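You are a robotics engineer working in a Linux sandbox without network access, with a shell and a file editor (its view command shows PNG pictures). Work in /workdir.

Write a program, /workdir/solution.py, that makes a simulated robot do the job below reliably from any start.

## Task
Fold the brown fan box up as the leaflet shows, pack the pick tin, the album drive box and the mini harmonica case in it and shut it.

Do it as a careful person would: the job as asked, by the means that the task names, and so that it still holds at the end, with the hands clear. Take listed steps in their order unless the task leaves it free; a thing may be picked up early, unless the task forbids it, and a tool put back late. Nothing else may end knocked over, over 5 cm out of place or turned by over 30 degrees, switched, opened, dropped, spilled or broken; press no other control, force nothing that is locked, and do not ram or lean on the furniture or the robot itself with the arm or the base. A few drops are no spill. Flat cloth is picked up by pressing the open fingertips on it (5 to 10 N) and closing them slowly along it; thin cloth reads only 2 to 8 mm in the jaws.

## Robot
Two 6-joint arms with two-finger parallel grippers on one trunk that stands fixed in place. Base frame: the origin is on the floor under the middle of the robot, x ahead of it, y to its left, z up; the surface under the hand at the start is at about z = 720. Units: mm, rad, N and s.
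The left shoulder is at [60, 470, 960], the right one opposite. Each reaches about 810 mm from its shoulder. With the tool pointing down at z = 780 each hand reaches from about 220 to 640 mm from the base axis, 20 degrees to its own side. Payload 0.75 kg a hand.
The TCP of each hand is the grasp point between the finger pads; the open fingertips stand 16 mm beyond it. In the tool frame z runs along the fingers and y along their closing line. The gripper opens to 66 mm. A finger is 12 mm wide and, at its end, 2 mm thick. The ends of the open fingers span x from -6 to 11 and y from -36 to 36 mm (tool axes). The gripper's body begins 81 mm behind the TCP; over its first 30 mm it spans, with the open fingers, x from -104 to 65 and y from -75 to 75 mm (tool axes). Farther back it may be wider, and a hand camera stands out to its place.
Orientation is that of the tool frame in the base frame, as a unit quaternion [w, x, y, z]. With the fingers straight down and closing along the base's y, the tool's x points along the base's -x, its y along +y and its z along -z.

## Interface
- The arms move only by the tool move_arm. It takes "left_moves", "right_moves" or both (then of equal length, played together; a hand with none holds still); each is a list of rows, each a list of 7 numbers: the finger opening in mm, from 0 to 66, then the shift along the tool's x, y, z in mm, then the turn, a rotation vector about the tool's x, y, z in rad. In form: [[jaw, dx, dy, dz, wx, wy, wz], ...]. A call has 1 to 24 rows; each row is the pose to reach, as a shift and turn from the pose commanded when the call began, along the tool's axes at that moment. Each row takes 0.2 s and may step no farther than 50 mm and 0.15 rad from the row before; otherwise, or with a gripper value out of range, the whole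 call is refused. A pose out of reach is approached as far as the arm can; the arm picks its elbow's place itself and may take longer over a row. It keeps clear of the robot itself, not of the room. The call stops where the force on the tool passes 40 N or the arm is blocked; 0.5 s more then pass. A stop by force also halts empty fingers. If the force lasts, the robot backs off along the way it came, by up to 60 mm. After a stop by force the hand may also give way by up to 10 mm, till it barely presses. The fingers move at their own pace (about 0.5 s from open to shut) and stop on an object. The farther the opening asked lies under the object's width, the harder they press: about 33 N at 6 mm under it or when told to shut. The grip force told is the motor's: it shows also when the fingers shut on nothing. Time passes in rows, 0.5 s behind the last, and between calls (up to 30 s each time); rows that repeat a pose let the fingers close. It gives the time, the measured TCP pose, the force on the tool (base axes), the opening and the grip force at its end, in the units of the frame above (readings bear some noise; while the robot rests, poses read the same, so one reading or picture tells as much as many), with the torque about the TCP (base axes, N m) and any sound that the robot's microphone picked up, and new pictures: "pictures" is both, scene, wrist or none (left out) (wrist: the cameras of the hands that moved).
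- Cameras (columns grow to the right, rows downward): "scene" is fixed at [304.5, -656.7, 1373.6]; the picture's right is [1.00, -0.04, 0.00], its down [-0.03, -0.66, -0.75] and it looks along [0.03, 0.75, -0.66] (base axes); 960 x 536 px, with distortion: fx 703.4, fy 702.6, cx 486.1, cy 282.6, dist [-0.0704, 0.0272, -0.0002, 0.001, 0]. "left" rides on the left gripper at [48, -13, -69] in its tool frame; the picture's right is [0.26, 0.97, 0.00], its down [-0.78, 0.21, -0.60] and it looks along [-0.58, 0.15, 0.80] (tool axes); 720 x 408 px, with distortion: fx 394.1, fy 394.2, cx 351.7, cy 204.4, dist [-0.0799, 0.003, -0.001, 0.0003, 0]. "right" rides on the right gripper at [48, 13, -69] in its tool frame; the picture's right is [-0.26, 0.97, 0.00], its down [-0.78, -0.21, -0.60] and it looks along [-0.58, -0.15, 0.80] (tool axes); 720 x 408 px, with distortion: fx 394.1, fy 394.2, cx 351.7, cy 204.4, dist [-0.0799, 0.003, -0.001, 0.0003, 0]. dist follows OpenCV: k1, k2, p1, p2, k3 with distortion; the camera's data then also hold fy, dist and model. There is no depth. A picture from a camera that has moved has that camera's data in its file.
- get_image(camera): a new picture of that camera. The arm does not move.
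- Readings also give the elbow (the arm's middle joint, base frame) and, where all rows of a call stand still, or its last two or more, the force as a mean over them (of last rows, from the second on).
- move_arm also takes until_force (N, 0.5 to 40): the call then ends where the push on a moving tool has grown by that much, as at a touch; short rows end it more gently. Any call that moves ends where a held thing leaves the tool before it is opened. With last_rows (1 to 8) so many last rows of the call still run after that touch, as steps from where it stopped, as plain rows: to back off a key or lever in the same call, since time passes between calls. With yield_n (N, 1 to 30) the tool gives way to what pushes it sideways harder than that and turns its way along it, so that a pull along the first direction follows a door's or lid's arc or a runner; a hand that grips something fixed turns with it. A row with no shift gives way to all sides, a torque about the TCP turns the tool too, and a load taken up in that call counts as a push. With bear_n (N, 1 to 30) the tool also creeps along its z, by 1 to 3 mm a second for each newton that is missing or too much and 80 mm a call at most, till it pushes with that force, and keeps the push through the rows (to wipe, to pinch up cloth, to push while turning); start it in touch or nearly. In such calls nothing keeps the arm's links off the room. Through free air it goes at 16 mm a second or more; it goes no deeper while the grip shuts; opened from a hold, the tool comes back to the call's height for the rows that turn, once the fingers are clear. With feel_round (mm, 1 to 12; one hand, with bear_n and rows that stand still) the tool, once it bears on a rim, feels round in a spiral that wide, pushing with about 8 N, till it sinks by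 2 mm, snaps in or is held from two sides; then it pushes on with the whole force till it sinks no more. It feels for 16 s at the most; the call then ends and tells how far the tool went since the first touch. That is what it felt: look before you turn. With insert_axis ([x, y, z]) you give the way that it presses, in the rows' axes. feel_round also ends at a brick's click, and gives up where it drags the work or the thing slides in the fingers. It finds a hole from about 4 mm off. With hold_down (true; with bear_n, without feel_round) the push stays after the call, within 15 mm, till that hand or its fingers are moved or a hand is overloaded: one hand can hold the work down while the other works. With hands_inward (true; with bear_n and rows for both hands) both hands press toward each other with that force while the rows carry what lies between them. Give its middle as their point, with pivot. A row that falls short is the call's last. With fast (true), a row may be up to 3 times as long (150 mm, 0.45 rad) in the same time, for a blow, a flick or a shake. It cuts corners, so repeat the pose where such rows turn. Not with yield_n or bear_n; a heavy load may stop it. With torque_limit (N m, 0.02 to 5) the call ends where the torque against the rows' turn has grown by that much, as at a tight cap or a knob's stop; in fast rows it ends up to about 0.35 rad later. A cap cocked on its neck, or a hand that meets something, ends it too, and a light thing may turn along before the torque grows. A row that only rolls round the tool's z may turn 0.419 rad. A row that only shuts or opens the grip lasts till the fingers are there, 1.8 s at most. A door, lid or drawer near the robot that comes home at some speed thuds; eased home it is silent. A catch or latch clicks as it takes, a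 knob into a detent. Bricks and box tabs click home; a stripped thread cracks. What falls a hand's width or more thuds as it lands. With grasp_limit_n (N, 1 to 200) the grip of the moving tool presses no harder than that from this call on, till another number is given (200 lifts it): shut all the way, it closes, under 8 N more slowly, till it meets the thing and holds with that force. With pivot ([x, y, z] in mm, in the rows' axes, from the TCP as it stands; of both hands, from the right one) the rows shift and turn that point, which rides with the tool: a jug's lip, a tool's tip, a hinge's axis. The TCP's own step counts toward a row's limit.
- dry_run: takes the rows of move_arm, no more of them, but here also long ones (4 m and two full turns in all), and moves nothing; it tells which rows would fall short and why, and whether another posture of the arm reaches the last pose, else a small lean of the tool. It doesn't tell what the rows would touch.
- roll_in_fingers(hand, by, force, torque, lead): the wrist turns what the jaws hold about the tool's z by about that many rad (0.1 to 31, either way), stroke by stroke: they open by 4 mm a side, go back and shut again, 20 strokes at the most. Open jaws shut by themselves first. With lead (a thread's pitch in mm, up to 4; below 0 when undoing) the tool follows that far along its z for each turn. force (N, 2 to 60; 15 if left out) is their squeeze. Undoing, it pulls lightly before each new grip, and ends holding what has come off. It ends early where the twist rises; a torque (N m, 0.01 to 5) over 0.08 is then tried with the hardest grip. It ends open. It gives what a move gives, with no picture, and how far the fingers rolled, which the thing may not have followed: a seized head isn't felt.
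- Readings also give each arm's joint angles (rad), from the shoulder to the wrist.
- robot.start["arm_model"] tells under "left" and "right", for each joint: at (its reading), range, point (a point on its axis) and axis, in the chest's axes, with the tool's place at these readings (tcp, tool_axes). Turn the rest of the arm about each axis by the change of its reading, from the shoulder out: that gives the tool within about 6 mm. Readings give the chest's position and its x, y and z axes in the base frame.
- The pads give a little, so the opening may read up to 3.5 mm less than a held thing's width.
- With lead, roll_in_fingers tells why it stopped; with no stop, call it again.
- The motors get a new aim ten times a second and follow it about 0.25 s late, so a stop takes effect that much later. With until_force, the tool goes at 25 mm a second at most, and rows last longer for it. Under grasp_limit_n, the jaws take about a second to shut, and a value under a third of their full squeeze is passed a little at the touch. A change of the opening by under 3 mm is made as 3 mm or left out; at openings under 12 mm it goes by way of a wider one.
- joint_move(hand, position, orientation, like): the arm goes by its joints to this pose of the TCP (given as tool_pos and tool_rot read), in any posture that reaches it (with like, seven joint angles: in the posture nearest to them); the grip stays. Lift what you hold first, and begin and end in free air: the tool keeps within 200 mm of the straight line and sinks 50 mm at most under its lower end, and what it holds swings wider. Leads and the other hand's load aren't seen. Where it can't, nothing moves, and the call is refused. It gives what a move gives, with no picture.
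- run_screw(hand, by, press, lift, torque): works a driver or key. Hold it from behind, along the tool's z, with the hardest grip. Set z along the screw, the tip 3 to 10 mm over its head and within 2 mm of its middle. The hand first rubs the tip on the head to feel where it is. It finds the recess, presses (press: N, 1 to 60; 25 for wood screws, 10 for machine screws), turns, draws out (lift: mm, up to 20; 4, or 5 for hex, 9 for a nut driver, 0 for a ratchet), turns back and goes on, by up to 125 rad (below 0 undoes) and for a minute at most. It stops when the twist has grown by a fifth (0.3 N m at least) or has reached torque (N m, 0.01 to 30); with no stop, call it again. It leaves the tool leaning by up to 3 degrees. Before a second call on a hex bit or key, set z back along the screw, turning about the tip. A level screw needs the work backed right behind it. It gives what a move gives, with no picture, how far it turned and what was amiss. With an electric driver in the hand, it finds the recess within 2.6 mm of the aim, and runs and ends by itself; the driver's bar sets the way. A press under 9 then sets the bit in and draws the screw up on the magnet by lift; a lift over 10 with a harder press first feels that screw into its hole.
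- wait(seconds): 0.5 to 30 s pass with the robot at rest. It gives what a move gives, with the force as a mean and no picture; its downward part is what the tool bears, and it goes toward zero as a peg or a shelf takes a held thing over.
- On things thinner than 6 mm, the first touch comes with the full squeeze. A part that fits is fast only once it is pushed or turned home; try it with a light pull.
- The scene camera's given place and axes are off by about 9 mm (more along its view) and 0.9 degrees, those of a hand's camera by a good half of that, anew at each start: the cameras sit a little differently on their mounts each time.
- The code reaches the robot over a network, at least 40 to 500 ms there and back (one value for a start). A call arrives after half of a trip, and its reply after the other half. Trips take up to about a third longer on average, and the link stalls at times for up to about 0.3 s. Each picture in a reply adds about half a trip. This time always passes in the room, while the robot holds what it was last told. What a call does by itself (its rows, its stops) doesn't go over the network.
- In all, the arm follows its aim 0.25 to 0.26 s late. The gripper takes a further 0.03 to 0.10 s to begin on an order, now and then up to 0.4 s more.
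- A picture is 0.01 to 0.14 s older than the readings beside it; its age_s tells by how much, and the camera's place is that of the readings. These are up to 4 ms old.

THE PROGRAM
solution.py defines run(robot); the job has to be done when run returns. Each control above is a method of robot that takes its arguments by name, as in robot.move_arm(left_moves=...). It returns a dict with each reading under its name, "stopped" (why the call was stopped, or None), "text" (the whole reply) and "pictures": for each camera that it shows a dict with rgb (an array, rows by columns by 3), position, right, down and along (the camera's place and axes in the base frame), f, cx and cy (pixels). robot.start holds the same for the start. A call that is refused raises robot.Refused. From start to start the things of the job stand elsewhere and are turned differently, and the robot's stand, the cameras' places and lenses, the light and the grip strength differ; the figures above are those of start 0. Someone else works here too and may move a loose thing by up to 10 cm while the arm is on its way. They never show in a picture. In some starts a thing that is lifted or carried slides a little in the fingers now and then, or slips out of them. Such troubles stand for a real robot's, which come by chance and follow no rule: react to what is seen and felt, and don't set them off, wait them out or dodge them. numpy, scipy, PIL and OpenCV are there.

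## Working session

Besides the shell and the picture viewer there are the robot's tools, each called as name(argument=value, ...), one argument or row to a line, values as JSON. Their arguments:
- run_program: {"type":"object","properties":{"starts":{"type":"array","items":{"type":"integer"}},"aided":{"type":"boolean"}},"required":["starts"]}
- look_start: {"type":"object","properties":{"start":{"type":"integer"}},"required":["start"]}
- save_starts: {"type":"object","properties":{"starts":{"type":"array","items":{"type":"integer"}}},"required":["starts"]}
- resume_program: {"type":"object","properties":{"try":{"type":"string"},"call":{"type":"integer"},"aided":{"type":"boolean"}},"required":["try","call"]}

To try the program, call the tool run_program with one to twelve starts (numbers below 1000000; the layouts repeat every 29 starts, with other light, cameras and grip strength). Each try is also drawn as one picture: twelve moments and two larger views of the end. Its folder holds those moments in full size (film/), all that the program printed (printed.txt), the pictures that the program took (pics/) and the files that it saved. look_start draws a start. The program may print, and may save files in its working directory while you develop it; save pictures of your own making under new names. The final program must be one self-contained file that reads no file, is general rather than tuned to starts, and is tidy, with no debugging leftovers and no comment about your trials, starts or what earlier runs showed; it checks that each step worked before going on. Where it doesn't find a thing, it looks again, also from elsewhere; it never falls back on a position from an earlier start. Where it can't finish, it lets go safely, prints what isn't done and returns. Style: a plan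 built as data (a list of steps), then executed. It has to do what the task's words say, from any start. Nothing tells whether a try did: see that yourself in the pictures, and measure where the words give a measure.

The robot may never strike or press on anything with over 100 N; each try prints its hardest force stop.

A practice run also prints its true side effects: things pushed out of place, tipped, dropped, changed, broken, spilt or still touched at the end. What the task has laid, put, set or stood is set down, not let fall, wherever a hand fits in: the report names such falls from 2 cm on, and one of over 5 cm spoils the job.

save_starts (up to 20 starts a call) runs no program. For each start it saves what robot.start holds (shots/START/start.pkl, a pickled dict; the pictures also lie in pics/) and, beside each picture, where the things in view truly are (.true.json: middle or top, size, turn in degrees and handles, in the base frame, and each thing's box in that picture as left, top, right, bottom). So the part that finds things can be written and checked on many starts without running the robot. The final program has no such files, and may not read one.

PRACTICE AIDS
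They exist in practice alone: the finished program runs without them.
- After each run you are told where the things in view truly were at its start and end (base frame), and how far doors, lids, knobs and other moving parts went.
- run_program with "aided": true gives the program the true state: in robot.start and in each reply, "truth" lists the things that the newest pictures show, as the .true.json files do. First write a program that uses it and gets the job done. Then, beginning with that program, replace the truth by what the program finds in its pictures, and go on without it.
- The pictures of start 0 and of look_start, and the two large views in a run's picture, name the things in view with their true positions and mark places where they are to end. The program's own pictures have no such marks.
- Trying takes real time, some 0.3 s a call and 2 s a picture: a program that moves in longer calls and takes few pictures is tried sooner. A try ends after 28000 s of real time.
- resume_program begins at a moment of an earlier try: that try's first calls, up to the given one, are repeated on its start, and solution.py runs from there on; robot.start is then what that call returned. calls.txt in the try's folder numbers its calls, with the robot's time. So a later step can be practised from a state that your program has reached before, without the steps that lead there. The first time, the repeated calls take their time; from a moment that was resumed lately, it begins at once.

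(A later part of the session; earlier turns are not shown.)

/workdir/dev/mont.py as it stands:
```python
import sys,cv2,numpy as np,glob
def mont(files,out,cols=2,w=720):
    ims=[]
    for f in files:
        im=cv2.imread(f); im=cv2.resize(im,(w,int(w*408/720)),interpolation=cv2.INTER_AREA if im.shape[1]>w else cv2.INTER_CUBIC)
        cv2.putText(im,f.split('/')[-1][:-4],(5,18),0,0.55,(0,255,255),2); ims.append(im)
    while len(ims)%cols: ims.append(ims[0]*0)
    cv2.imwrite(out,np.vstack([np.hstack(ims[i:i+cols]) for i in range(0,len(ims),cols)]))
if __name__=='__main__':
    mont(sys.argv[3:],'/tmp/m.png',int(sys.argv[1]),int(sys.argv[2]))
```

```bash
cd /workdir && ls && wc -l src/*.py dev/*.py && cat src/a_geom.py src/b_box.py
```

```text
__pycache__
dev
pics
runs
shots
solution.py
src
start0
  136 src/a_geom.py
   77 src/b_box.py
  211 src/c_vis.py
  127 src/d_move.py
  184 src/e_job.py
   14 dev/an1.py
   18 dev/an2.py
   23 dev/an3.py
   36 dev/cal1.py
   15 dev/cal2.py
   64 dev/dbg.py
   16 dev/e1.py
   25 dev/e2.py
   42 dev/e3.py
   21 dev/e4.py
   20 dev/e5.py
   27 dev/e6.py
   25 dev/e7.py
   46 dev/e8.py
   45 dev/e9.py
   18 dev/f1.py
   24 dev/f2.py
   17 dev/f3.py
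   31 dev/f4.py
   42 dev/f5.py
   21 dev/fing.py
   28 dev/fing2.py
   58 dev/fit0.py
   13 dev/idn.py
   20 dev/kin.py
   24 dev/lay.py
   57 dev/lib0.py
   12 dev/mk.py
   10 dev/mont.py
   11 dev/templ.py
   14 dev/top.py
   18 dev/vis0.py
 1590 total
import cv2
import numpy as np
from scipy.spatial.transform import Rotation

HANDS = ("left", "right")
SIDE = {"left": -1, "right": 1}
TABLE = 720.0
EX, EY, EZ = np.eye(3)


class Failed(Exception):
    """A step could not be done."""


# ---------------------------------------------------------------- geometry

def vec(*v):
    return np.array(v, float)


def unit(v):
    return np.asarray(v, float) / np.linalg.norm(v)


def sind(a):
    return np.sin(np.radians(a))


def cosd(a):
    return np.cos(np.radians(a))


def turn(rotvec):
    return cv2.Rodrigues(np.asarray(rotvec, float))[0]


def turn_of(R):
    return Rotation.from_matrix(R).as_rotvec()


def rot_y(a):
    c, s = np.cos(a), np.sin(a)
    return np.array([[c, 0, s], [0, 1, 0], [-s, 0, c]])


def rot_z(a):
    c, s = np.cos(a), np.sin(a)
    return np.array([[c, -s, 0], [s, c, 0], [0, 0, 1]])


def pose(R=np.eye(3), p=(0, 0, 0)):
    T = np.eye(4)
    T[:3, :3], T[:3, 3] = R, p
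    return T


def inverse(T):
    return pose(T[:3, :3].T, -T[:3, :3].T @ T[:3, 3])


def apply(T, points):
    return np.asarray(points, float) @ T[:3, :3].T + T[:3, 3]


def nudge(x):
    """The pose for a small turn x[:3] and shift x[3:]."""
    return pose(turn(x[:3]), x[3:6])


def about(point, axis, degrees):
    R = turn(unit(axis) * np.radians(degrees))
    return pose(R, point - R @ point)


def aim(z, y):
    """Tool axes with the fingers along z, closing as nearly along y as can be."""
    z = unit(z)
    y = unit(np.asarray(y, float) - z * (z @ y))
    return np.c_[np.cross(y, z), y, z]


def between(A, B, u):
    R = A[:3, :3] @ turn(turn_of(A[:3, :3].T @ B[:3, :3]) * u)
    return pose(R, A[:3, 3] + (B[:3, 3] - A[:3, 3]) * u)


# -------------------------------------------------------------- kinematics

UPPER_ARM = vec(59.55, 0, 300)
FOREARM = 300.0
HAND = 199.7
REACH = 597.0
Q_LOW = vec(-3.0, -1.78, 0.06, -3.0, -1.8, -3.0)
Q_HIGH = vec(3.0, 1.2, 3.08, 3.0, 2.16, 3.0)
TIP = vec(5.5, 0, 16)


def shoulder(hand):
    return vec(60, -470 * SIDE[hand], 960)


def chain(hand, q):
    """The TCP's pose, and each joint's axis and a point on it."""
    s, S = SIDE[hand], shoulder(hand)
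    R1 = rot_z(s * q[0])
    R2 = R1 @ rot_y(q[1])
    R3 = R2 @ rot_y(q[2])
    R4 = R3 @ rot_z(s * q[3])
    R = R4 @ rot_y(q[4]) @ rot_z(s * q[5])
    E = S + R2 @ UPPER_ARM
    W = E + R3[:, 2] * FOREARM
    axes = np.array([s * EZ, R1[:, 1], R1[:, 1], s * R3[:, 2], R4[:, 1], s * R[:, 2]])
    return pose(R, W + R[:, 2] * HAND), axes, np.array([S, S, E, W, W, W])


def joints_for(hand, T, reach=REACH):
    """Elbow-up joint angles for a TCP pose; None where it is out of reach."""
    s = SIDE[hand]
    d = T[:3, 3] - T[:3, 2] * HAND - shoulder(hand)
    far, upper = np.linalg.norm(d), np.linalg.norm(UPPER_ARM)
    if not 170 < far < reach:
        return None
    heading, slope = np.arctan2(d[1], d[0]), np.arccos(d[2] / far)
    a = np.arccos((upper ** 2 + far ** 2 - FOREARM ** 2) / (2 * upper * far))
    b = np.arccos((FOREARM ** 2 + far ** 2 - upper ** 2) / (2 * FOREARM * far))
    q2 = slope - a - np.arctan2(UPPER_ARM[0], UPPER_ARM[2])
    M = (rot_z(heading) @ rot_y(slope + b)).T @ T[:3, :3]
    q = vec(s * heading, q2, slope + b - q2, s * np.arctan2(M[1, 2], M[0, 2]),
            np.arccos(np.clip(M[2, 2], -1, 1)), s * np.arctan2(M[2, 1], -M[2, 0]))
    return q if np.all(q > Q_LOW) and np.all(q < Q_HIGH) else None


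def read_joints(reply, hand):
    return np.array(reply[hand + "_joint angles"], float)[[0, 1, 3, 4, 5, 6]]


# ----------------------------------------------------------------- the box
# Box frame: origin on the table under the middle of the floor, x to the box's right,
# y toward the lid, z up. Panels are given as they lie in the flat blank.

CARD = 2.2


def mirrored(half):
    return half + [(-x, y) for x, y in half[::-1]]


def panel_table():
    """name: (parent, point on the crease, the crease's axis, outline)."""
    table = {
        "floor": (None, None, None, mirrored([(86.5, -69), (86.5, 69)])),
        "front": ("floor", (0, -69), -EX, mirrored([(87.2, -117), (87.2, -69)])),
        "top": ("front", (0, -117), -EX, mirrored([(83.4, -124), (83.4, -117)])),
        "inner": ("top", (0, -124), -EX, mirrored(
            [(29.5, -168.5), (31, -171.3), (63, -171.3), (64.3, -168.5), (81.2, -168.5), (83.4, -124)])),
        "back": ("floor", (0, 69), EX, mirrored([(86, 69), (86, 117)])),
        "lid": ("back", (0, 117), EX, mirrored([(82, 117), (82, 122.3), (83, 239.1), (83, 245.4)])),
        "flap": ("lid", (0, 245.4), EX, mirrored([(77.4, 245.4), (66, 285)])),
    }
    pairs = {
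        "side": ("floor", (86.5, 0), -EY, [(86.5, -65.7), (134.5, -65.7), (134.5, 65.7), (86.5, 65.7)]),
        "front ear": ("side", (0, -65.7), -EX,
                      [(89.4, -124.3), (123.1, -124.3), (133, -104.3), (133, -65.7), (89.4, -65.7)]),
        "back ear": ("side", (0, 65.7), EX, [(89.4, 65.7), (133, 65.7), (133, 100.5), (123, 120), (89.4, 120)]),
        "wing": ("lid", (82, 0), -EY, [(82, 122.3), (90, 124.3), (98, 129.7), (106, 138.6), (114, 150.6),
                                       (122.5, 166.3), (122.5, 223.1), (83, 239.1)]),
    }
    for s, mark in ((1, "+"), (-1, "-")):
        for name, (parent, (x, y), axis, outline) in pairs.items():
            table[name + mark] = (parent + mark if parent in pairs else parent, (s * x, y),
                                  axis * (1, s, 1), [(s * x, y) for x, y in outline[::s]])
    return table


PANELS = panel_table()
CREASES = [name for name in PANELS if name != "floor"]
SLOTS = [[(x, -64.2), (x, -60), (x + 37, -60), (x + 37, -64.2)] for x in (-65.6, 28.6)]


def panel_poses(angles):
    """Where each panel is in the box frame, for crease angles in degrees."""
    poses = {"floor": np.eye(4)}
    for name in CREASES:
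        parent, point, axis, _ = PANELS[name]
        poses[name] = poses[parent] @ about(vec(*point, CARD / 2), axis, angles.get(name, 0.0))
    return poses


def edge_samples(step=3.0):
    """Points along the panels' outlines: panel, place, outward normal, and whether the edge is a cut one."""
    polygons = {name: np.array(p[3], np.float32) for name, p in PANELS.items()}
    out = []
    for name, outline in [(n, p[3]) for n, p in PANELS.items()] + [("floor", slot) for slot in SLOTS]:
        corners = np.array(outline, float)
        for a, b in zip(corners, np.roll(corners, -1, 0)):
            length = np.linalg.norm(b - a)
            if length < 4.1:
                continue
            d = (b - a) / length
            normal, count = vec(d[1], -d[0]), max(1, int((length - 3) / step))
            for u in 1.5 + (length - 3) * (np.arange(count) + 0.5) / count:
                beyond = tuple(a + d * u + normal * 0.8)
                cut = all(cv2.pointPolygonTest(poly, beyond, False) < 0
                          for other, poly in polygons.items() if other != name)
                out.append((list(PANELS).index(name), *(a + d * u), *normal, cut))
    out = np.array(out)
    flat = np.zeros((len(out), 1))
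    return out[:, 0].astype(int), np.c_[out[:, 1:3], flat], np.c_[out[:, 3:5], flat], out[:, 5] > 0


EDGE_PANEL, EDGE_POINT, EDGE_NORMAL, EDGE_CUT = edge_samples()
```

```bash
cd /workdir && cat src/d_move.py src/e_job.py
```

```text
# ------------------------------------------------------------------ motion

STIFFNESS = vec(43, 265, 227, 78, 37, 10.4) * 1000      # N mm per rad
FRICTION = vec(0.002, 0.015, 0.007, 0.002, 0.002, 0.002)  # rad by which a moving joint trails


def sag(q):
    """How far gravity pulls each joint off its command."""
    upper, fore = np.sin(q[1] + 0.196), np.sin(q[1] + q[2])
    return vec(0, 0.015 * upper + 0.0105 * fore, 0.0088 * fore, 0, 0, 0)


def quaternion(R):
    x, y, z, w = Rotation.from_matrix(R).as_quat()
    return [float(w), float(x), float(y), float(z)]


class Way:
    """A waypoint: the fingertips' pose, the opening, the force that they are to exert, the least force
    with which they are to press on the table besides, and mm per row on the way."""

    def __init__(self, tip, jaw=None, push=(0, 0, 0), pace=25.0, press=0.0):
        self.tip, self.jaw, self.push, self.pace = tip, jaw, np.r_[push, press].astype(float), pace


class Arm:
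    """One arm's commanded state."""

    def __init__(self, name, reply):
        self.name, self.jaw = name, 66.0
        self.restart(reply)

    def restart(self, reply):
        """The robot now aims at the pose that it reads."""
        self.q = self.loaded = read_joints(reply, self.name)
        self.command = chain(self.name, self.q)[0]
        self.push = np.zeros(4)
        self.drag = np.zeros(6)
        self.trim = np.zeros(6)

    def command_for(self, q, push):
        """The TCP command that brings the soft joints to q while they exert push."""
        T, axes, points = chain(self.name, q)
        loaded = q + np.cross(axes, apply(T, TIP) - points) @ (push[:3] - EZ * push[3]) / STIFFNESS
        self.drag = np.clip(self.drag + (loaded - self.loaded) / 0.003, -1, 1)
        if push[3] > 0.5:
            self.drag[1:3] = 1, 0
        self.q, self.loaded, self.push = q, loaded, push
        self.q_command = loaded - sag(q) + FRICTION * self.drag + self.trim
        return chain(self.name, self.q_command)[0]


class Rig:
    """The robot, moved in true coordinates."""

    def __init__(self, robot):
        self.robot, self.reply = robot, robot.start
        self.known = Estimate()
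        self.arms = {hand: Arm(hand, robot.start) for hand in HANDS}

    def tip(self, hand):
        """Where the fingertips are."""
        return self.known.tip(hand, read_joints(self.reply, hand))

    def goal(self, hand):
        """Where the fingertips were told to be."""
        return self.known.tip(hand, self.arms[hand].q)

    def swing(self, hand, q):
        """Go by the joints, through free air."""
        arm = self.arms[hand]
        arm.trim = np.zeros(6)
        arm.command = arm.command_for(q, np.zeros(4))
        self.reply = self.robot.joint_move(
            hand=hand, position=arm.command[:3, 3].tolist(), orientation=quaternion(arm.command[:3, :3]),
            like=np.insert(q, 2, 0).tolist())

    def steps(self, hand, ways):
        """Rows (joints, opening, push) along straight lines through the waypoints."""
        arm = self.arms[hand]
        at, q, jaw, push, rows = self.goal(hand), arm.q, arm.jaw, arm.push, []
        for way in ways:
            angle = np.linalg.norm(turn_of(at[:3, :3].T @ way.tip[:3, :3]))
            length = np.linalg.norm(way.tip[:3, 3] - at[:3, 3])
            count = int(max(length / way.pace, angle / min(0.13, way.pace * 0.015), 0.5) + 0.999)
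            end_jaw = jaw if way.jaw is None else way.jaw
            for u in np.arange(1, count + 1) / count:
                q = self.known.joints(hand, between(at, way.tip, u))
                if q is None:
                    raise Failed(f"the {hand} hand cannot reach {np.round(way.tip[:3, 3])}")
                rows.append((q, jaw + (end_jaw - jaw) * u, push + (way.push - push) * u))
            at, jaw, push = way.tip, end_jaw, way.push
        return rows

    def play(self, rows, pictures="none", **options):
        """Play rows (joints, opening, push) of one hand or both."""
        count = max(len(r) for r in rows.values())
        commands = {hand: [] for hand in rows}
        for i in range(count):
            fresh = {}
            for hand, mine in rows.items():
                q, jaw, push = mine[min(i, len(mine) - 1)]
                before = commands[hand][-1][0] if commands[hand] else self.arms[hand].command
                fresh[hand] = before, self.arms[hand].command_for(q, push), jaw
            parts = int(max(max(np.linalg.norm((b - a)[:3, 3]) / 48, np.linalg.norm(turn_of(a[:3, :3].T @ b[:3, :3])) / 0.145)
                            for a, b, _ in fresh.values())) + 1
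            for hand, (a, b, jaw) in fresh.items():
                commands[hand] += [(between(a, b, (k + 1) / parts), jaw) for k in range(parts)]
        count = max(len(c) for c in commands.values())
        for first in range(0, count, 24):
            moves = {}
            for hand, mine in commands.items():
                arm, back = self.arms[hand], inverse(self.arms[hand].command)
                part = mine[first:first + 24]
                moves[hand + "_moves"] = [[float(jaw), *(back @ T)[:3, 3].tolist(), *turn_of((back @ T)[:3, :3]).tolist()]
                                          for T, jaw in part]
                arm.command, arm.jaw = part[-1]
            self.reply = self.robot.move_arm(pictures=pictures if first + 24 >= count else "none", **moves, **options)
            if self.reply["stopped"] or "out of reach" in self.reply["text"]:
                for arm in self.arms.values():
                    arm.restart(self.reply)
                raise Failed(f"the arm was stopped: {self.reply['stopped'] or 'out of reach'}")

    def move(self, pictures="none", **ways):
        self.play({hand: self.steps(hand, mine) for hand, mine in ways.items()}, pictures)




# --------------------------------------------------------------- the steps

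PARK = vec(0.2, -0.3, 1.9, 0, 1.4, 0.2)
OTHER = {"left": "right", "right": "left"}
INWARD = {"left": -1, "right": 1}       # along the box's y, from a hand's side toward the other's
HOLD = 14.0
EDGE_PUSH = 8.0
BLANK_MIDDLE = vec(0, 56, 0)


def tool(lean, camera):
    """Tool axes: the hand leans by (x, y) degrees from straight down and has its camera on the given side."""
    z = -vec(*np.tan(np.radians(lean)), 1)
    return aim(z, np.cross(z, camera))


def raised(T, height):
    return pose(p=EZ * height) @ T


def wrapped(angle):
    return (angle + np.pi) % (2 * np.pi) - np.pi


def yaw_of(T):
    return np.arctan2(T[1, 0], T[0, 0])


class Job(Rig):
    def __init__(self, robot):
        super().__init__(robot)
        self.held = {}

    def way(self, point, axes, jaw=0, push=(0, 0, 0), pace=25.0, press=0.0):
        """A waypoint given in the box frame."""
        B = self.known.box()
        return Way(B @ pose(axes, point), jaw, B[:3, :3] @ np.asarray(push, float), pace, press)

    def local(self, hand):
        """Where the fingertips are in the box frame."""
        return (inverse(self.known.box()) @ self.tip(hand))[:3, 3]

    def rise(self, hand, height=120.0):
        at = self.goal(hand)
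        self.held.pop(hand, None)
        if at[2, 3] < TABLE + height - 5:
            self.move(**{hand: [Way(at), Way(raised(at, TABLE + height - at[2, 3]))]})

    def fly(self, hand, tip, height=120.0):
        """Go to above a pose, over everything."""
        self.rise(hand, height)
        q = self.known.joints(hand, raised(tip, max(0, TABLE + height - tip[2, 3])))
        if q is None:
            raise Failed(f"the {hand} hand cannot get above {np.round(tip[:3, 3])}")
        self.swing(hand, q)

    def park(self, hand):
        if np.abs(self.arms[hand].q - PARK).max() > 0.05:
            self.rise(hand)
            self.swing(hand, PARK)

    def hold(self, hand, x, y, lean=30):
        """Hold the card down at a spot with the shut fingers, the hand leaning to its own side."""
        R = tool((0, -INWARD[hand] * lean), EY * INWARD[hand])
        self.park(OTHER[hand])
        self.fly(hand, self.way((x, y, 0), R).tip)
        self.move(**{hand: [self.way((x, y, 14), R)] + [self.way((x, y, 4), R, pace=4, press=HOLD * u)
                                                       for u in (0, 0.6, 1)]})
        self.held[hand] = self.goal(hand)

    def work(self, hand, ways, pictures="none"):
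        """Move a hand while the other, if it holds the card, takes up part of its push."""
        rows = {hand: self.steps(hand, ways)}
        holder = OTHER[hand]
        if holder in self.held:
            rows[holder] = [(self.arms[holder].q, 0, vec(*(-0.6 * push[:2]), 0, HOLD)) for _, _, push in rows[hand]]
        self.play(rows, pictures)

    def shove(self, shift, hand="left"):
        """Slide the card under the shut fingers."""
        B = self.known.box()
        R = tool(unit(shoulder(hand)[:2] - B[:2, 3]) * 20, -EX)
        first = pose(R, B[:3, 3] + EZ * 3.5)
        last, pull = pose(p=(*shift, 0)) @ first, unit((*shift, 0)) * 4
        self.park(OTHER[hand])
        self.fly(hand, first, 80)
        self.move(**{hand: [Way(raised(first, 10), 0), Way(first, 0, pace=5), Way(first, 0, press=6),
                            Way(first, 0, pull, press=6), Way(last, 0, pull, 10, press=6), Way(last, 0, press=6),
                            Way(last, 0), Way(raised(last, 80), 0)]})
        self.known.x[:2] += shift

    def lift_edge(self, hand, hinge, out, width, axes, upto, spring):
        """Turn a flat panel up by pressing the outer finger's pad against its edge; once it stands off
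        the table, get the finger lower behind it and fold it over."""
        across = axes[:, 1] * np.sign(axes[:, 1] @ out)
        corner = 5 * abs(axes[2, 0])

        def at(x, z, push=(0, 0, 0), down=0.0, pace=5.0):
            return self.way(hinge + out * x + EZ * (z + corner) - across * 33, axes, 66, push, pace, down)

        def arc(angle, push, below=0.0, radius=width, pace=8.0, bend=0.0):
            spoke = out * cosd(angle * 0.7) + EZ * sind(angle * 0.7)
            ahead = EZ * cosd(angle) - out * sind(angle)
            return at(radius * cosd(angle), radius * sind(angle) - below, ahead * bend - spoke * push, pace=pace)

        self.fly(hand, at(width + 4, 0).tip)
        self.work(hand, [at(width + 4, 7, pace=25), at(width + 4, 0, pace=3), at(width + 4, 0, down=3)])
        self.work(hand, [at(width, 0, -out * EDGE_PUSH * u, 3) for u in (0.3, 0.6, 1, 1)])
        self.work(hand, [at(width, 0, -out * EDGE_PUSH, 1)]
                  + [arc(angle, EDGE_PUSH) for angle in (2.5, 5, 8, 11, 14, 18, 23, 28, 34, 40, 45)])
        self.work(hand, [arc(45, 0), arc(35, 0, radius=width + 12, pace=15), at(width + 8, 12, pace=15), at(width + 6, 2)])
        self.work(hand, [at(width - 2, 2, -out * 5 * u) for u in (0.4, 0.8, 1)]
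                  + [arc(angle, 5, 9) for angle in (18, 24, 30, 36, 42, 48)]
                  + [arc(48 + 42 * u, 5 * (1 - u), 9 + 4 * u, bend=spring * u) for u in np.arange(1, 7) / 6])
        self.work(hand, [arc(angle, 0, radius=width - 13, bend=spring * (1 + (angle - 90) / 90)) for angle in np.arange(upto, 92, -10)[::-1]])
        self.work(hand, [arc(angle, 0, radius=width - 13 + (upto - angle) * 0.25, pace=15)
                         for angle in np.arange(upto - 20, 60, -20)])
        self.rise(hand)

    def raise_side(self, s, hand="left"):
        e = -INWARD[hand]
        self.lift_edge(hand, vec(86.5 * s, 12 * e, 0), EX * s, 48, tool((4 * s, 20 * e), -EY * e), 145, 3.5)

    def turn_ear(self, end, s, upto=150):
        """Sweep an ear round with the outer finger."""
        hand = "left" if end == "back" else "right"
        e = -INWARD[hand]
        R = tool((3 * s, 20 * e), -EY * e)

        def at(x, y, z, jaw, push=(0, 0), pace=10):
            return self.way(((x - jaw / 2) * s, y * e, z), R, jaw, (push[0] * s, push[1] * e, 0), pace)

        def swept(angle, radius=38.0, bend=1.0):
            ahead = -vec(cosd(angle), sind(angle))
            x, y = vec(88, 66) + radius * vec(-sind(angle), cosd(angle)) + (0, 5 * sind(angle))
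            return at(x, y, 11 + 16 * sind(min(angle, 90)), np.interp(angle, (0, 60), (50, 26)),
                      ahead * bend * (0.8 + angle / 150))

        ways = [at(126, 104, 62, 60, pace=25), at(122, 104, 11, 56, pace=15)]
        self.fly(hand, ways[0].tip)
        self.work(hand, ways + [swept(angle) for angle in range(0, 61, 15)])
        self.work(hand, [swept(angle) for angle in range(75, upto + 1, 15)])
        self.work(hand, [swept(angle, bend=0) for angle in range(upto - 20, 50, -20)])
        self.rise(hand)

    def across_front(self, y, z, lean, jaw, finger, push=(0, 0), pace=10.0, down=0.0):
        """A waypoint for the right hand closing across the front wall; (y, z) is the place of the outer
        (finger -1) or the inner (1) fingertip."""
        middle = vec(0, y, z) - finger * jaw / 2 * vec(0, cosd(lean), sind(lean))
        return self.way(middle, tool((0, -lean), -EX), jaw, (0, *push), pace, down)

    def raise_front(self):
        def at(y, z, lean=6, push=(0, 0), pace=5.0, down=0.0):
            return self.across_front(y, z, lean, 66, -1, push, pace, down)

        def arc(angle):
            return at(-120.5 - 48 * cosd(angle), 48 * sind(angle), 6, EDGE_PUSH * vec(cosd(angle * 0.7), -sind(angle * 0.7)), 8)

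        self.fly("right", at(-173, 0).tip)
        self.work("right", [at(-173, 7, pace=25), at(-173, 0, pace=3), at(-173, 0, down=3)])
        self.work("right", [at(-168.5, 0, push=(EDGE_PUSH * u, 0), down=3) for u in (0.3, 0.6, 1, 1)])
        self.work("right", [at(-168.5, 0, push=(EDGE_PUSH, 0), down=1)]
                  + [arc(angle) for angle in (2.5, 5, 8, 11, 14, 18, 23, 28, 34, 40, 46, 52)])
        self.work("right", [at(-152, 37), at(-170, 32, 15, pace=15), at(-180, 12, 28, pace=15), at(-176, 3, 28)])
        path = [(2, 92), (8, 88), (16, 83), (25, 76), (35, 68), (47, 60), (60, 53), (75, 46), (90, 42), (104, 42)]
        ways = [at(-69 - r * cosd(a), r * sind(a), 28, (1 + a / 30, 0), 8) for a, r in path]
        self.work("right", ways[:4])
        self.work("right", ways[4:])
        self.work("right", [at(-85, 45, 28, pace=15), at(-125, 60, 28, pace=15), at(-150, 100, 28, pace=25)])

    def roll_front(self):
        def at(y, z, lean, jaw, push=(0, 0), pace=8.0):
            return self.across_front(y, z, lean, jaw, 1, push, pace)

        self.work("right", [at(-150, 110, 28, 0, pace=25), at(-145, 65, 28, 0, pace=25), at(-90, 70, 28, 0, (1.5, 0), 12)])
        self.work("right", [at(-60, 75, 28, 45, (3, -1)), at(-43, 66, 28, 52, (2, -3))], "wrist")
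        self.work("right", [at(-35, 50, 28, 42, (1, -4))], "wrist")
        self.work("right", [at(-39, 31, 15, 34, (0, -3))], "wrist")
        self.work("right", [at(-49, 18, 5, 23, (0, -1)), at(-58, 12, 0, 12)])
        self.work("right", [at(-64.5, 12, 0, 0)] * 3, "wrist")
        self.work("right", [at(-50, 12, 0, 30), at(-50, 70, 0, 30, pace=25)])
        self.rise("right")
```

```bash
cd /workdir && cat dev/mk.py dev/dbg.py dev/f3.py; ls runs/030_start17 runs/030_start17/pics runs/030_start17/film
```

```text
#!/usr/bin/env python3
# mk.py experiment.py [calNN.pkl | RUN step [as_step]]
import sys,glob,pickle,zlib,base64,py_compile
a=sys.argv[1:]; st={}
if len(a)==2: st={'cal':pickle.load(open('/workdir/dev/'+a[1],'rb'))}
elif len(a)>2:
    d=glob.glob(f'/workdir/runs/{a[1]}*')[0]; st=pickle.loads(pickle.load(open(d+'/states.pkl','rb'))[a[2]])
    if len(a)>3: st['step']=a[3]
    print('resume',d.split('/')[-1],'call',st['n'])
s=''.join(open(f).read() for f in sorted(glob.glob('/workdir/src/[a-y]_*.py')))+open('/workdir/dev/dbg.py').read()
s+="STATE='%s'\n"%base64.b64encode(zlib.compress(pickle.dumps(st))).decode()+open('/workdir/dev/'+a[0]).read()
open('/workdir/solution.py','w').write(s); py_compile.compile('/workdir/solution.py',doraise=True)


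import pickle,base64,zlib,traceback
np.set_printoptions(precision=1,suppress=True,linewidth=200)
NAMES={'right side':'side+','left side':'side-','front wall':'front','wall top':'top','inner wall':'inner','back wall':'back','lid':'lid','lid flap':'flap','right lid wing':'wing+','left lid wing':'wing-','right front ear':'front ear+','left front ear':'front ear-','right back ear':'back ear+','left back ear':'back ear-'}
SHORT={n:n.replace('front ear','fe').replace('back ear','be').replace('side','s').replace('wing','w') for n in NAMES.values()}
def truth(r):
    T={}
    for x in r.get('truth') or []: T.setdefault(x['name'].replace('brown fan box ',''),x)
    return T
def angles(r): return {NAMES[k]:v['now'] for k,v in truth(r).items() if k in NAMES}
def true_box(r):
    T=truth(r); a=[];b=[]
    for k,p,key in (('brown fan box',(0,0),'centre'),('right side',(86.5,0),'pivot'),('left side',(-86.5,0),'pivot'),('front wall',(0,-69),'pivot'),('back wall',(0,69),'pivot')):
        if k in T: a.append(p); b.append(T[k][key][:2])
    if len(a)<2: return None
    a=np.array(a)@[1,1j]; b=np.array(b)@[1,1j]; w=np.sum((b-b.mean())*np.conj(a-a.mean())); w/=abs(w); c=b.mean()-w*a.mean()
    return pose(rot_z(np.angle(w)),[c.real,c.imag,TABLE])
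class Tap:
    """Counts calls, prints what truly happened, keeps a log."""
    def __init__(s,robot,n=0): s.r=robot; s.start=robot.start; s.Refused=robot.Refused; s.n=n; s.job=None; s.log=[]; s.seen={}; s.quiet=False
    def __getattr__(s,name):
        def f(**k):
            r=getattr(s.r,name)(**k)
            if name=='dry_run': return r
            s.n+=1; g=s.job; hs=[h for h in HANDS if h+'_moves' in k or k.get('hand')==h]
            s.log.append(dict(n=s.n,name=name,hs=hs,r={a:b for a,b in r.items() if a!='pictures'},arms={h:dict(a.__dict__) for h,a in g.arms.items()},known=(g.known.x.copy(),g.known.camera_at_tip)))
            an=angles(r); ch=' '.join(f'{SHORT[n]}={v:.0f}' for n,v in an.items() if abs(v-s.seen.get(n,0))>1.2); s.seen.update({n:v for n,v in an.items() if abs(v-s.seen.get(n,0))>1.2})
            B=inverse(g.known.box()); out=''
            for h in hs:
                if h in getattr(g,'held',{}) and len(hs)>1: continue
                a=B@g.known.tip(h,read_joints(r,h)); b=B@g.goal(h); out+=f" {h[0]} {a[:3,3].round().astype(int)} e{(a-b)[:3,3].round().astype(int)} F{np.round(B[:3,:3]@r[h+'_ft_force']).astype(int)} w{r[h+'_width']:.0f}"
            TB=true_box(r); d=''
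            if TB is not None:
                D=B@s.G@TB; t=truth(r).get('brown fan box',{}).get('tilt',0)
                if np.abs(D[:2,3]).max()>1.5 or abs(yaw_of(D))>0.015 or t: d=f' box{D[:2,3].round().astype(int)} {np.degrees(yaw_of(D)):.0f}'+(f' tilt {t}' if t else '')
            extra=[l for l in r.get('text','').split('\n') if any(w in l for w in('sound','hear','click','short','clear of','thud'))]
            if (name=='move_arm' and (ch or d or not s.quiet)) or ch or extra or r.get('stopped'): print(f'{s.n}{out} | {ch}{d}',*extra,r.get('stopped') or '')
            return r
        return f
def dev(robot,plan,cls=None):
    """plan: list of (name, function(job))."""
    st=pickle.loads(zlib.decompress(base64.b64decode(STATE)))
    tap=Tap(robot,st.get('n',0)); g=(cls or Job)(tap); tap.job=g; first=0
    if 'cal' in st:
        g.known.x,g.known.spread,g.known.camera_at_tip=st['cal']; tap.G=g.known.box()@inverse(true_box(robot.start))
    elif 'known' in st:
        g.known.__dict__.update(st['known']); g.__dict__.update(st['job']); tap.G=st['G']; tap.seen=st['seen']
        for h in HANDS: g.arms[h].__dict__.update(st['arms'][h])
        first=[p[0] for p in plan].index(st['step'])
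    else: tap.G=np.eye(4)
    states={}
    def snap(name): states[name]=pickle.dumps(dict(n=tap.n,step=name,known=g.known.__dict__,arms={h:a.__dict__ for h,a in g.arms.items()},G=tap.G,seen=tap.seen,job={k:v for k,v in g.__dict__.items() if k not in('robot','reply','known','arms')}))
    try:
        for name,f in plan[first:]:
            snap(name); print('==',name,'@',tap.n); f(g)
        snap('end'); print('== end @',tap.n)
    except Exception: print(traceback.format_exc()[-700:])
    print({SHORT[n]:round(v) for n,v in tap.seen.items()})
    pickle.dump(states,open('states.pkl','wb')); pickle.dump(tap.log,open('log.pkl','wb'))
def cheat(g,picture=False):
    if picture or true_box(g.reply) is None: g.reply=g.robot.get_image(camera='scene')
    B=g.robot.G@true_box(g.reply); g.known.x[:3]=B[0,3],B[1,3],yaw_of(B)
    if picture: print('   box',B[:2,3],round(np.degrees(yaw_of(B)),1))
def place(g,x,y):
    g.shove(vec(x,y)-g.known.box()[:2,3]); cheat(g,1)
def run(robot):
    dev(robot,[('look',lambda g:cheat(g,1)),
      ('place',lambda g:place(g,392,35)),
      ('hold',lambda g:g.hold('right',0,-35)),
      ('s+',lambda g:(cheat(g),g.raise_side(1))),
      ('s-',lambda g:(cheat(g),g.raise_side(-1))),
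      ('be-',lambda g:(cheat(g),g.turn_ear('back',-1))),
      ('be+',lambda g:(cheat(g),g.turn_ear('back',1))),
      ('swap',lambda g:(g.park('right'),cheat(g,1),g.hold('left',0,20))),
      ('fe-',lambda g:(cheat(g),g.turn_ear('front',-1))),
      ('fe+',lambda g:(cheat(g),g.turn_ear('front',1),cheat(g,1))),
      ('rehold',lambda g:g.hold('left',0,45)),
      ('front',lambda g:(cheat(g),g.raise_front())),
      ('roll',lambda g:(cheat(g),g.roll_front(),cheat(g,1))),
    ])
runs/030_start17:
calls.txt
film
film.png
log.pkl
pics
printed.txt
solution.py
states.pkl

runs/030_start17/film:
00_58s.png
01_65s.png
02_77s.png
03_82s.png
04_95s.png
05_101s.png
06_113s.png
07_118s.png
08_135s.png
09_143s.png
10_159s.png
11_159s.png

runs/030_start17/pics:
077_scene.json
077_scene.png
094_left.json
094_left.png
094_right.json
094_right.png
095_left.json
095_left.png
095_right.json
095_right.png
097_left.json
097_left.png
097_right.json
097_right.png
099_left.json
099_left.png
099_right.json
099_right.png
102_scene.json
102_scene.png
```

```bash
cd /workdir && python3 dev/mont.py 2 720 runs/030_start17/pics/09{4,5,7,9}_left.png runs/030_start17/pics/09{4,9}_right.png && tail -32 runs/030_start17/printed.txt && cat src/c_vis.py
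```

```text
== rehold @ 54
56 l [  2  22 122] e[3 1 2] F[ 0  1 -4] w0 |  
58 l [ 0 45  5] e[0 0 1] F[-1  1 22] w0 |  
== front @ 58
60 r [  -1 -138    3] e[-1  2  0] F[2 1 7] w66 |  
61 r [   0 -137    3] e[ 0 -1 -1] F[ -6 -17  12] w66 |  
62 r [   1 -130   30] e[  1 -12 -11] F[ -4 -16   2] w66 | inner=18 top=17 
63 r [  -1 -148   17] e[-1 -1 -1] F[-6 -3  3] w66 | inner=3 top=2 
64 r [   2 -116   46] e[ 2 -7 -2] F[-1 -6 -4] w66 | inner=16 top=16 front=13 
65 r [ -2 -25  62] e[-2  4  6] F[ -7 -12   7] w66 | inner=5 top=6 front=110 fe+=141 fe-=147 s-=59 s+=55 
66 r [  -1 -123  117] e[-1 -2  1] F[ 9  5 -3] w66 | front=54 fe+=77 fe-=82 
== roll @ 66
67 r [ -3 -88  70] e[-3  2  0] F[-7 -6  2] w0 | top=7 front=74 fe+=79 
68 r [ -6 -62  55] e[-6  4  1] F[-7 -7  7] w52 | top=19 inner=13 front=105 fe-=126 fe+=124 s+=57 
69 r [ -5 -48  44] e[-5  6  4] F[-7 -5  9] w43 | top=33 inner=15 front=113 fe-=150 fe+=147 s-=57 s+=56 
70 r [ -5 -44  35] e[-5 11  9] F[-6 -1  9] w35 | top=66 front=115 fe-=158 fe+=158 s-=55 
71 r [ -5 -47  31] e[-5 17 19] F[-5 -2 20] w17 | top=114 inner=-3 fe-=171 fe+=171 s-=53 s+=53 
72 r [ -4 -47  32] e[-4 17 20] F[ 3  6 16] w17 |  
73 r [  0 -67  68] e[ 0 -2 -2] F[ 0  1 -4] w30 | inner=4 top=67 front=77 fe+=104 fe-=104 s-=56 s+=55 
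74 r [  0 -67 118] e[ 0 -2 -2] F[ 1  0 -4] w30 | top=62 front=66 fe+=98 fe-=98 
   box [398.9  35.8] 5.0
== end @ 75
{'s+': 55, 'fe+': 98, 'be+': 74, 's-': 56, 'be-': 80, 'fe-': 98, 'inner': 4, 'top': 62, 'front': 66}
# ------------------------------------------------------------------ vision

MOUNT = {"left": pose(turn([-0.5431, -0.4181, 1.2643]), [48.3, -12.9, -69.2]),
         "right": pose(turn([-0.4483, -0.5825, 1.7589]), [48.3, 12.9, -69.2])}


class Picture:
    """A picture with its lens, and the joint readings that go with it."""

    def __init__(self, reply, camera):
        data = reply["pictures"][camera]
        self.camera, self.rgb = camera, np.asarray(data["rgb"])
        self.focal = vec(data["f"], data.get("fy", data["f"]))
        self.centre = vec(data["cx"], data["cy"])
        self.dist = np.asarray(data.get("dist", np.zeros(5)), float)
        u, _, v = np.linalg.svd(np.c_[data["right"], data["down"], data["along"]])
        self.stated = pose(u @ v, data["position"])
        self.q = read_joints(reply, camera) if camera in HANDS else None
        self.width = reply[camera + "_width"] if camera in HANDS else None
        self.smooth = cv2.GaussianBlur(self.rgb.astype(np.float32), (0, 0), 0.7)

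    def project(self, points):
        """Pixels of points in the camera's frame; those far outside the view land outside the picture."""
        z = np.maximum(points[..., 2], 1e-3)
        x, y = np.clip(points[..., 0] / z, -1.5, 1.5), np.clip(points[..., 1] / z, -1.0, 1.0)
        k1, k2, p1, p2, k3 = self.dist
        r = x * x + y * y
        return np.stack([x * k + 2 * p1 * x * y + p2 * (r + 2 * x * x),
                         y * k + p1 * (r + 2 * y * y) + 2 * p2 * x * y], -1) * self.focal + self.centre

    def sample(self, uv, image=None):
        uv = uv.astype(np.float32)
        return cv2.remap(self.smooth if image is None else image, uv[..., 0], uv[..., 1], cv2.INTER_LINEAR,
                         borderMode=cv2.BORDER_CONSTANT, borderValue=(np.nan,) * 4)

    def normals(self, points, along, outward):
        """Pixels of edge points and the edges' outward normals there; all given in the camera's frame."""
        uv = self.project(points)
        t = self.project(points + along * 0.5) - uv
        n = np.c_[t[:, 1], -t[:, 0]] / (np.linalg.norm(t, axis=1)[:, None] + 1e-9)
        return uv, n * np.sign(((self.project(points + outward * 0.5) - uv) * n).sum(1))[:, None]

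    def find_edges(self, uv, n, span, score):
        """The best edge within span pixels along each normal. score rates the colour profiles:
        it is given a function that tells the colours so many pixels outside the candidate."""
        margin = 18
        s = np.arange(-2 * span - margin, 2 * span + margin + 1) * 0.5
        profile = self.sample(uv[:, None] + n[:, None] * s[None, :, None])
        index = np.arange(margin, len(s) - margin)
        strength, valid = score(lambda px: profile[:, index + int(2 * px)])
        strength = np.nan_to_num(strength)
        rating = np.where(valid, strength, 0) * (1 - 0.3 * (s[index] / span) ** 2)
        best, rows = rating.argmax(1), np.arange(len(uv))
        found = (rating[rows, best] > 10) & (best > 0) & (best < len(index) - 1)
        best = np.clip(best, 1, len(index) - 2)
        a, b, c = (strength[rows, best + k] for k in (-1, 0, 1))
        fine = np.clip(0.5 * (a - c) / np.minimum(a - 2 * b + c, -1e-6), -1, 1)
        return found, uv + n * (s[index][best] + 0.5 * fine)[:, None]


def redness(rgb):
    return np.log((rgb[..., 0] + 4) / (rgb[..., 1] + 4))


def is_card(rgb):
    yellowness = np.log((rgb[..., 1] + 4) / (rgb[..., 2] + 4))
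    return (redness(rgb) > 0.1) & (rgb[..., 0] > 55) & (yellowness < 0.62) & (yellowness > 0.1)


def is_table(rgb):
    return (redness(rgb) < -0.08) & (rgb[..., 1] > 36) & (rgb[..., 1] > rgb[..., 2] * 0.95)


def card_to_table(at):
    outside = np.any([is_table(at(px)) for px in (2, 4, 6, 8.5)], 0)
    return at(-1)[..., 0] - at(1)[..., 0], is_card(at(-2.5)) & outside


def finger_to_card(at):
    return at(1)[..., 0] - at(-1)[..., 0], is_card(at(3)) & (at(-3)[..., 0] < 0.55 * at(3)[..., 0])


def robust_fit(residuals, x, information, centre, scale, steps=3):
    """Gauss-Newton steps on Cauchy-weighted residuals with a Gaussian prior. Gives x and its information."""
    delta = 1e-3 / np.sqrt(np.diag(information))
    r = residuals(x)
    J = np.array([(residuals(x + d * e) - r) / d for d, e in zip(delta, np.eye(len(x)))]).T
    start, base = x, r
    for _ in range(steps * 3):
        r = base + J @ (x - start)
        w = 0.25 / (scale ** 2 + r ** 2)
        total = information + (J.T * w) @ J
        x = x - np.linalg.solve(total, J.T @ (w * r) + information @ (x - centre))
    return x, total


def finger_outline(width):
    """Points on the fingers' outlines near their tips, with the edges' directions and outward sides."""
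    points, along, outward = [], [], []
    for s in (-1, 1):
        near, far = vec(10.5, s * width / 2, 16), vec(0.7, s * width / 2, 16)
        edges = [(far, near - far, EZ, np.linspace(0.15, 0.85, 12)),
                 (far, vec(-0.18, 0, -1), -EX, np.linspace(2, 26, 12)),
                 (near + (0, s * 1.45, 0), vec(0.23, s * 0.29, -1), vec(1, s, 0), np.linspace(3, 22, 10))]
        for origin, direction, side, steps in edges:
            points += [origin + direction * u for u in steps]
            along += [unit(direction)] * len(steps)
            outward += [side] * len(steps)
    return np.array(points), np.array(along), np.array(outward)


def fit_fingers(pictures):
    """The pose of a hand's camera in the frame of its fingertips, from pictures of the fingers over card."""
    hand = pictures[0].camera
    x, information = np.zeros(6), np.diag(1 / vec(0.012, 0.012, 0.012, 5, 5, 5) ** 2)

    def to_camera(x):
        return inverse(MOUNT[hand] @ nudge(x))

    for span in (70, 50, 30, 16, 8, 4, 3):
        T, seen = to_camera(x), []
        for picture in pictures:
            points, along, outward = finger_outline(picture.width)
            uv, n = picture.normals(apply(T, points), along @ T[:3, :3].T, outward @ T[:3, :3].T)
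            found, edge = picture.find_edges(uv, n, span, finger_to_card)
            seen.append((points[found], edge[found], n[found]))
        points, edge, n = (np.concatenate(part) for part in zip(*seen))
        if len(points) < 40:
            return None

        def residuals(x):
            return ((pictures[0].project(apply(to_camera(x), points)) - edge) * n).sum(1)

        x, _ = robust_fit(residuals, x, information, 0, span / 5)
    if np.median(np.abs(residuals(x))) > 1.2:
        return None
    return pose(p=-TIP) @ MOUNT[hand] @ nudge(x)


class Estimate:
    """What is known of the box's place, the arms' joint offsets and the cameras' mounts, with its spread."""
    BOX, SCENE = slice(0, 3), slice(3, 9)
    ARM = {"left": slice(9, 27), "right": slice(27, 45)}
    ARM_SPREAD = [0.02, 0.025, 0.025, 0.05, 0.04, 0.04] + [0.004] * 3 + [2.5] * 3 + [0.02] * 3 + [5] * 3

    def __init__(self):
        self.x = np.zeros(45)
        self.spread = np.diag(np.r_[12, 12, 0.03, [0.012] * 3, [7] * 3, self.ARM_SPREAD * 2] ** 2)
        self.camera_at_tip = {hand: pose(p=-TIP) @ MOUNT[hand] for hand in HANDS}

    def box(self, x=None):
        x = self.x if x is None else x
        return pose(rot_z(x[2]), [x[0], x[1], TABLE])

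    def loosen_box(self, shift, degrees):
        self.spread[self.BOX, self.BOX] += np.diag(vec(shift, shift, np.radians(degrees)) ** 2)

    def arm_terms(self, hand, x=None):
        a = (self.x if x is None else x)[self.ARM[hand]]
        middle = vec(380, 0, TABLE)
        return a[:6], pose(p=middle) @ nudge(a[6:12]) @ pose(p=-middle), MOUNT[hand] @ nudge(a[12:])

    def hand_camera(self, hand, q, x=None):
        offsets, base, mount = self.arm_terms(hand, x)
        return base @ chain(hand, q + offsets)[0] @ mount

    def camera(self, picture, x=None):
        if picture.camera in HANDS:
            return self.hand_camera(picture.camera, picture.q, x)
        return picture.stated @ nudge((self.x if x is None else x)[self.SCENE])

    def tip(self, hand, q):
        return self.hand_camera(hand, q) @ inverse(self.camera_at_tip[hand])

    def joints(self, hand, tip, reach=REACH):
        offsets, base, mount = self.arm_terms(hand)
        q = joints_for(hand, inverse(base) @ tip @ self.camera_at_tip[hand] @ inverse(mount), reach)
        return None if q is None or np.any(np.abs(q - offsets)[3:] > 3.02) else q - offsets

    def see_flat(self, picture, spans=(40, 30, 20, 12, 8, 5, 3), keep=True):
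        """Take in a picture of the flat blank. Gives the number of edge points that fit."""
        points = EDGE_POINT[EDGE_CUT] + EZ * CARD
        outward = EDGE_NORMAL[EDGE_CUT]
        along = np.cross(outward, EZ)
        wobble = vec(0.006, 0.006, 0.004, 0.8, 0.8, 0.8) * (1 if picture.camera in HANDS else 0.1)
        centre = np.r_[self.x, np.zeros(6)]
        information = np.diag(np.r_[np.zeros(45), 1 / wobble ** 2])
        information[:45, :45] = np.linalg.inv(self.spread)

        def to_camera(x):
            return inverse(self.camera(picture, x) @ nudge(x[45:])) @ self.box(x)

        x = centre
        for span in spans:
            T = to_camera(x)
            uv, n = picture.normals(apply(T, points), along @ T[:3, :3].T, outward @ T[:3, :3].T)
            found, edge = picture.find_edges(uv, n, span, card_to_table)
            if found.sum() < 15:
                return 0

            def residuals(x):
                return ((picture.project(apply(to_camera(x), points[found])) - edge[found]) * n[found]).sum(1)

            x, total = robust_fit(residuals, x, information, centre, span / 5)
        self.last = (x[45:], found.sum(), np.median(np.abs(residuals(x))), (x - centre) @ information @ (x - centre), to_camera(x))
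        if keep:
            self.x, self.spread = x[:45], np.linalg.inv(total)[:45, :45]
        return int((np.abs(residuals(x)) < 1.5).sum())
```

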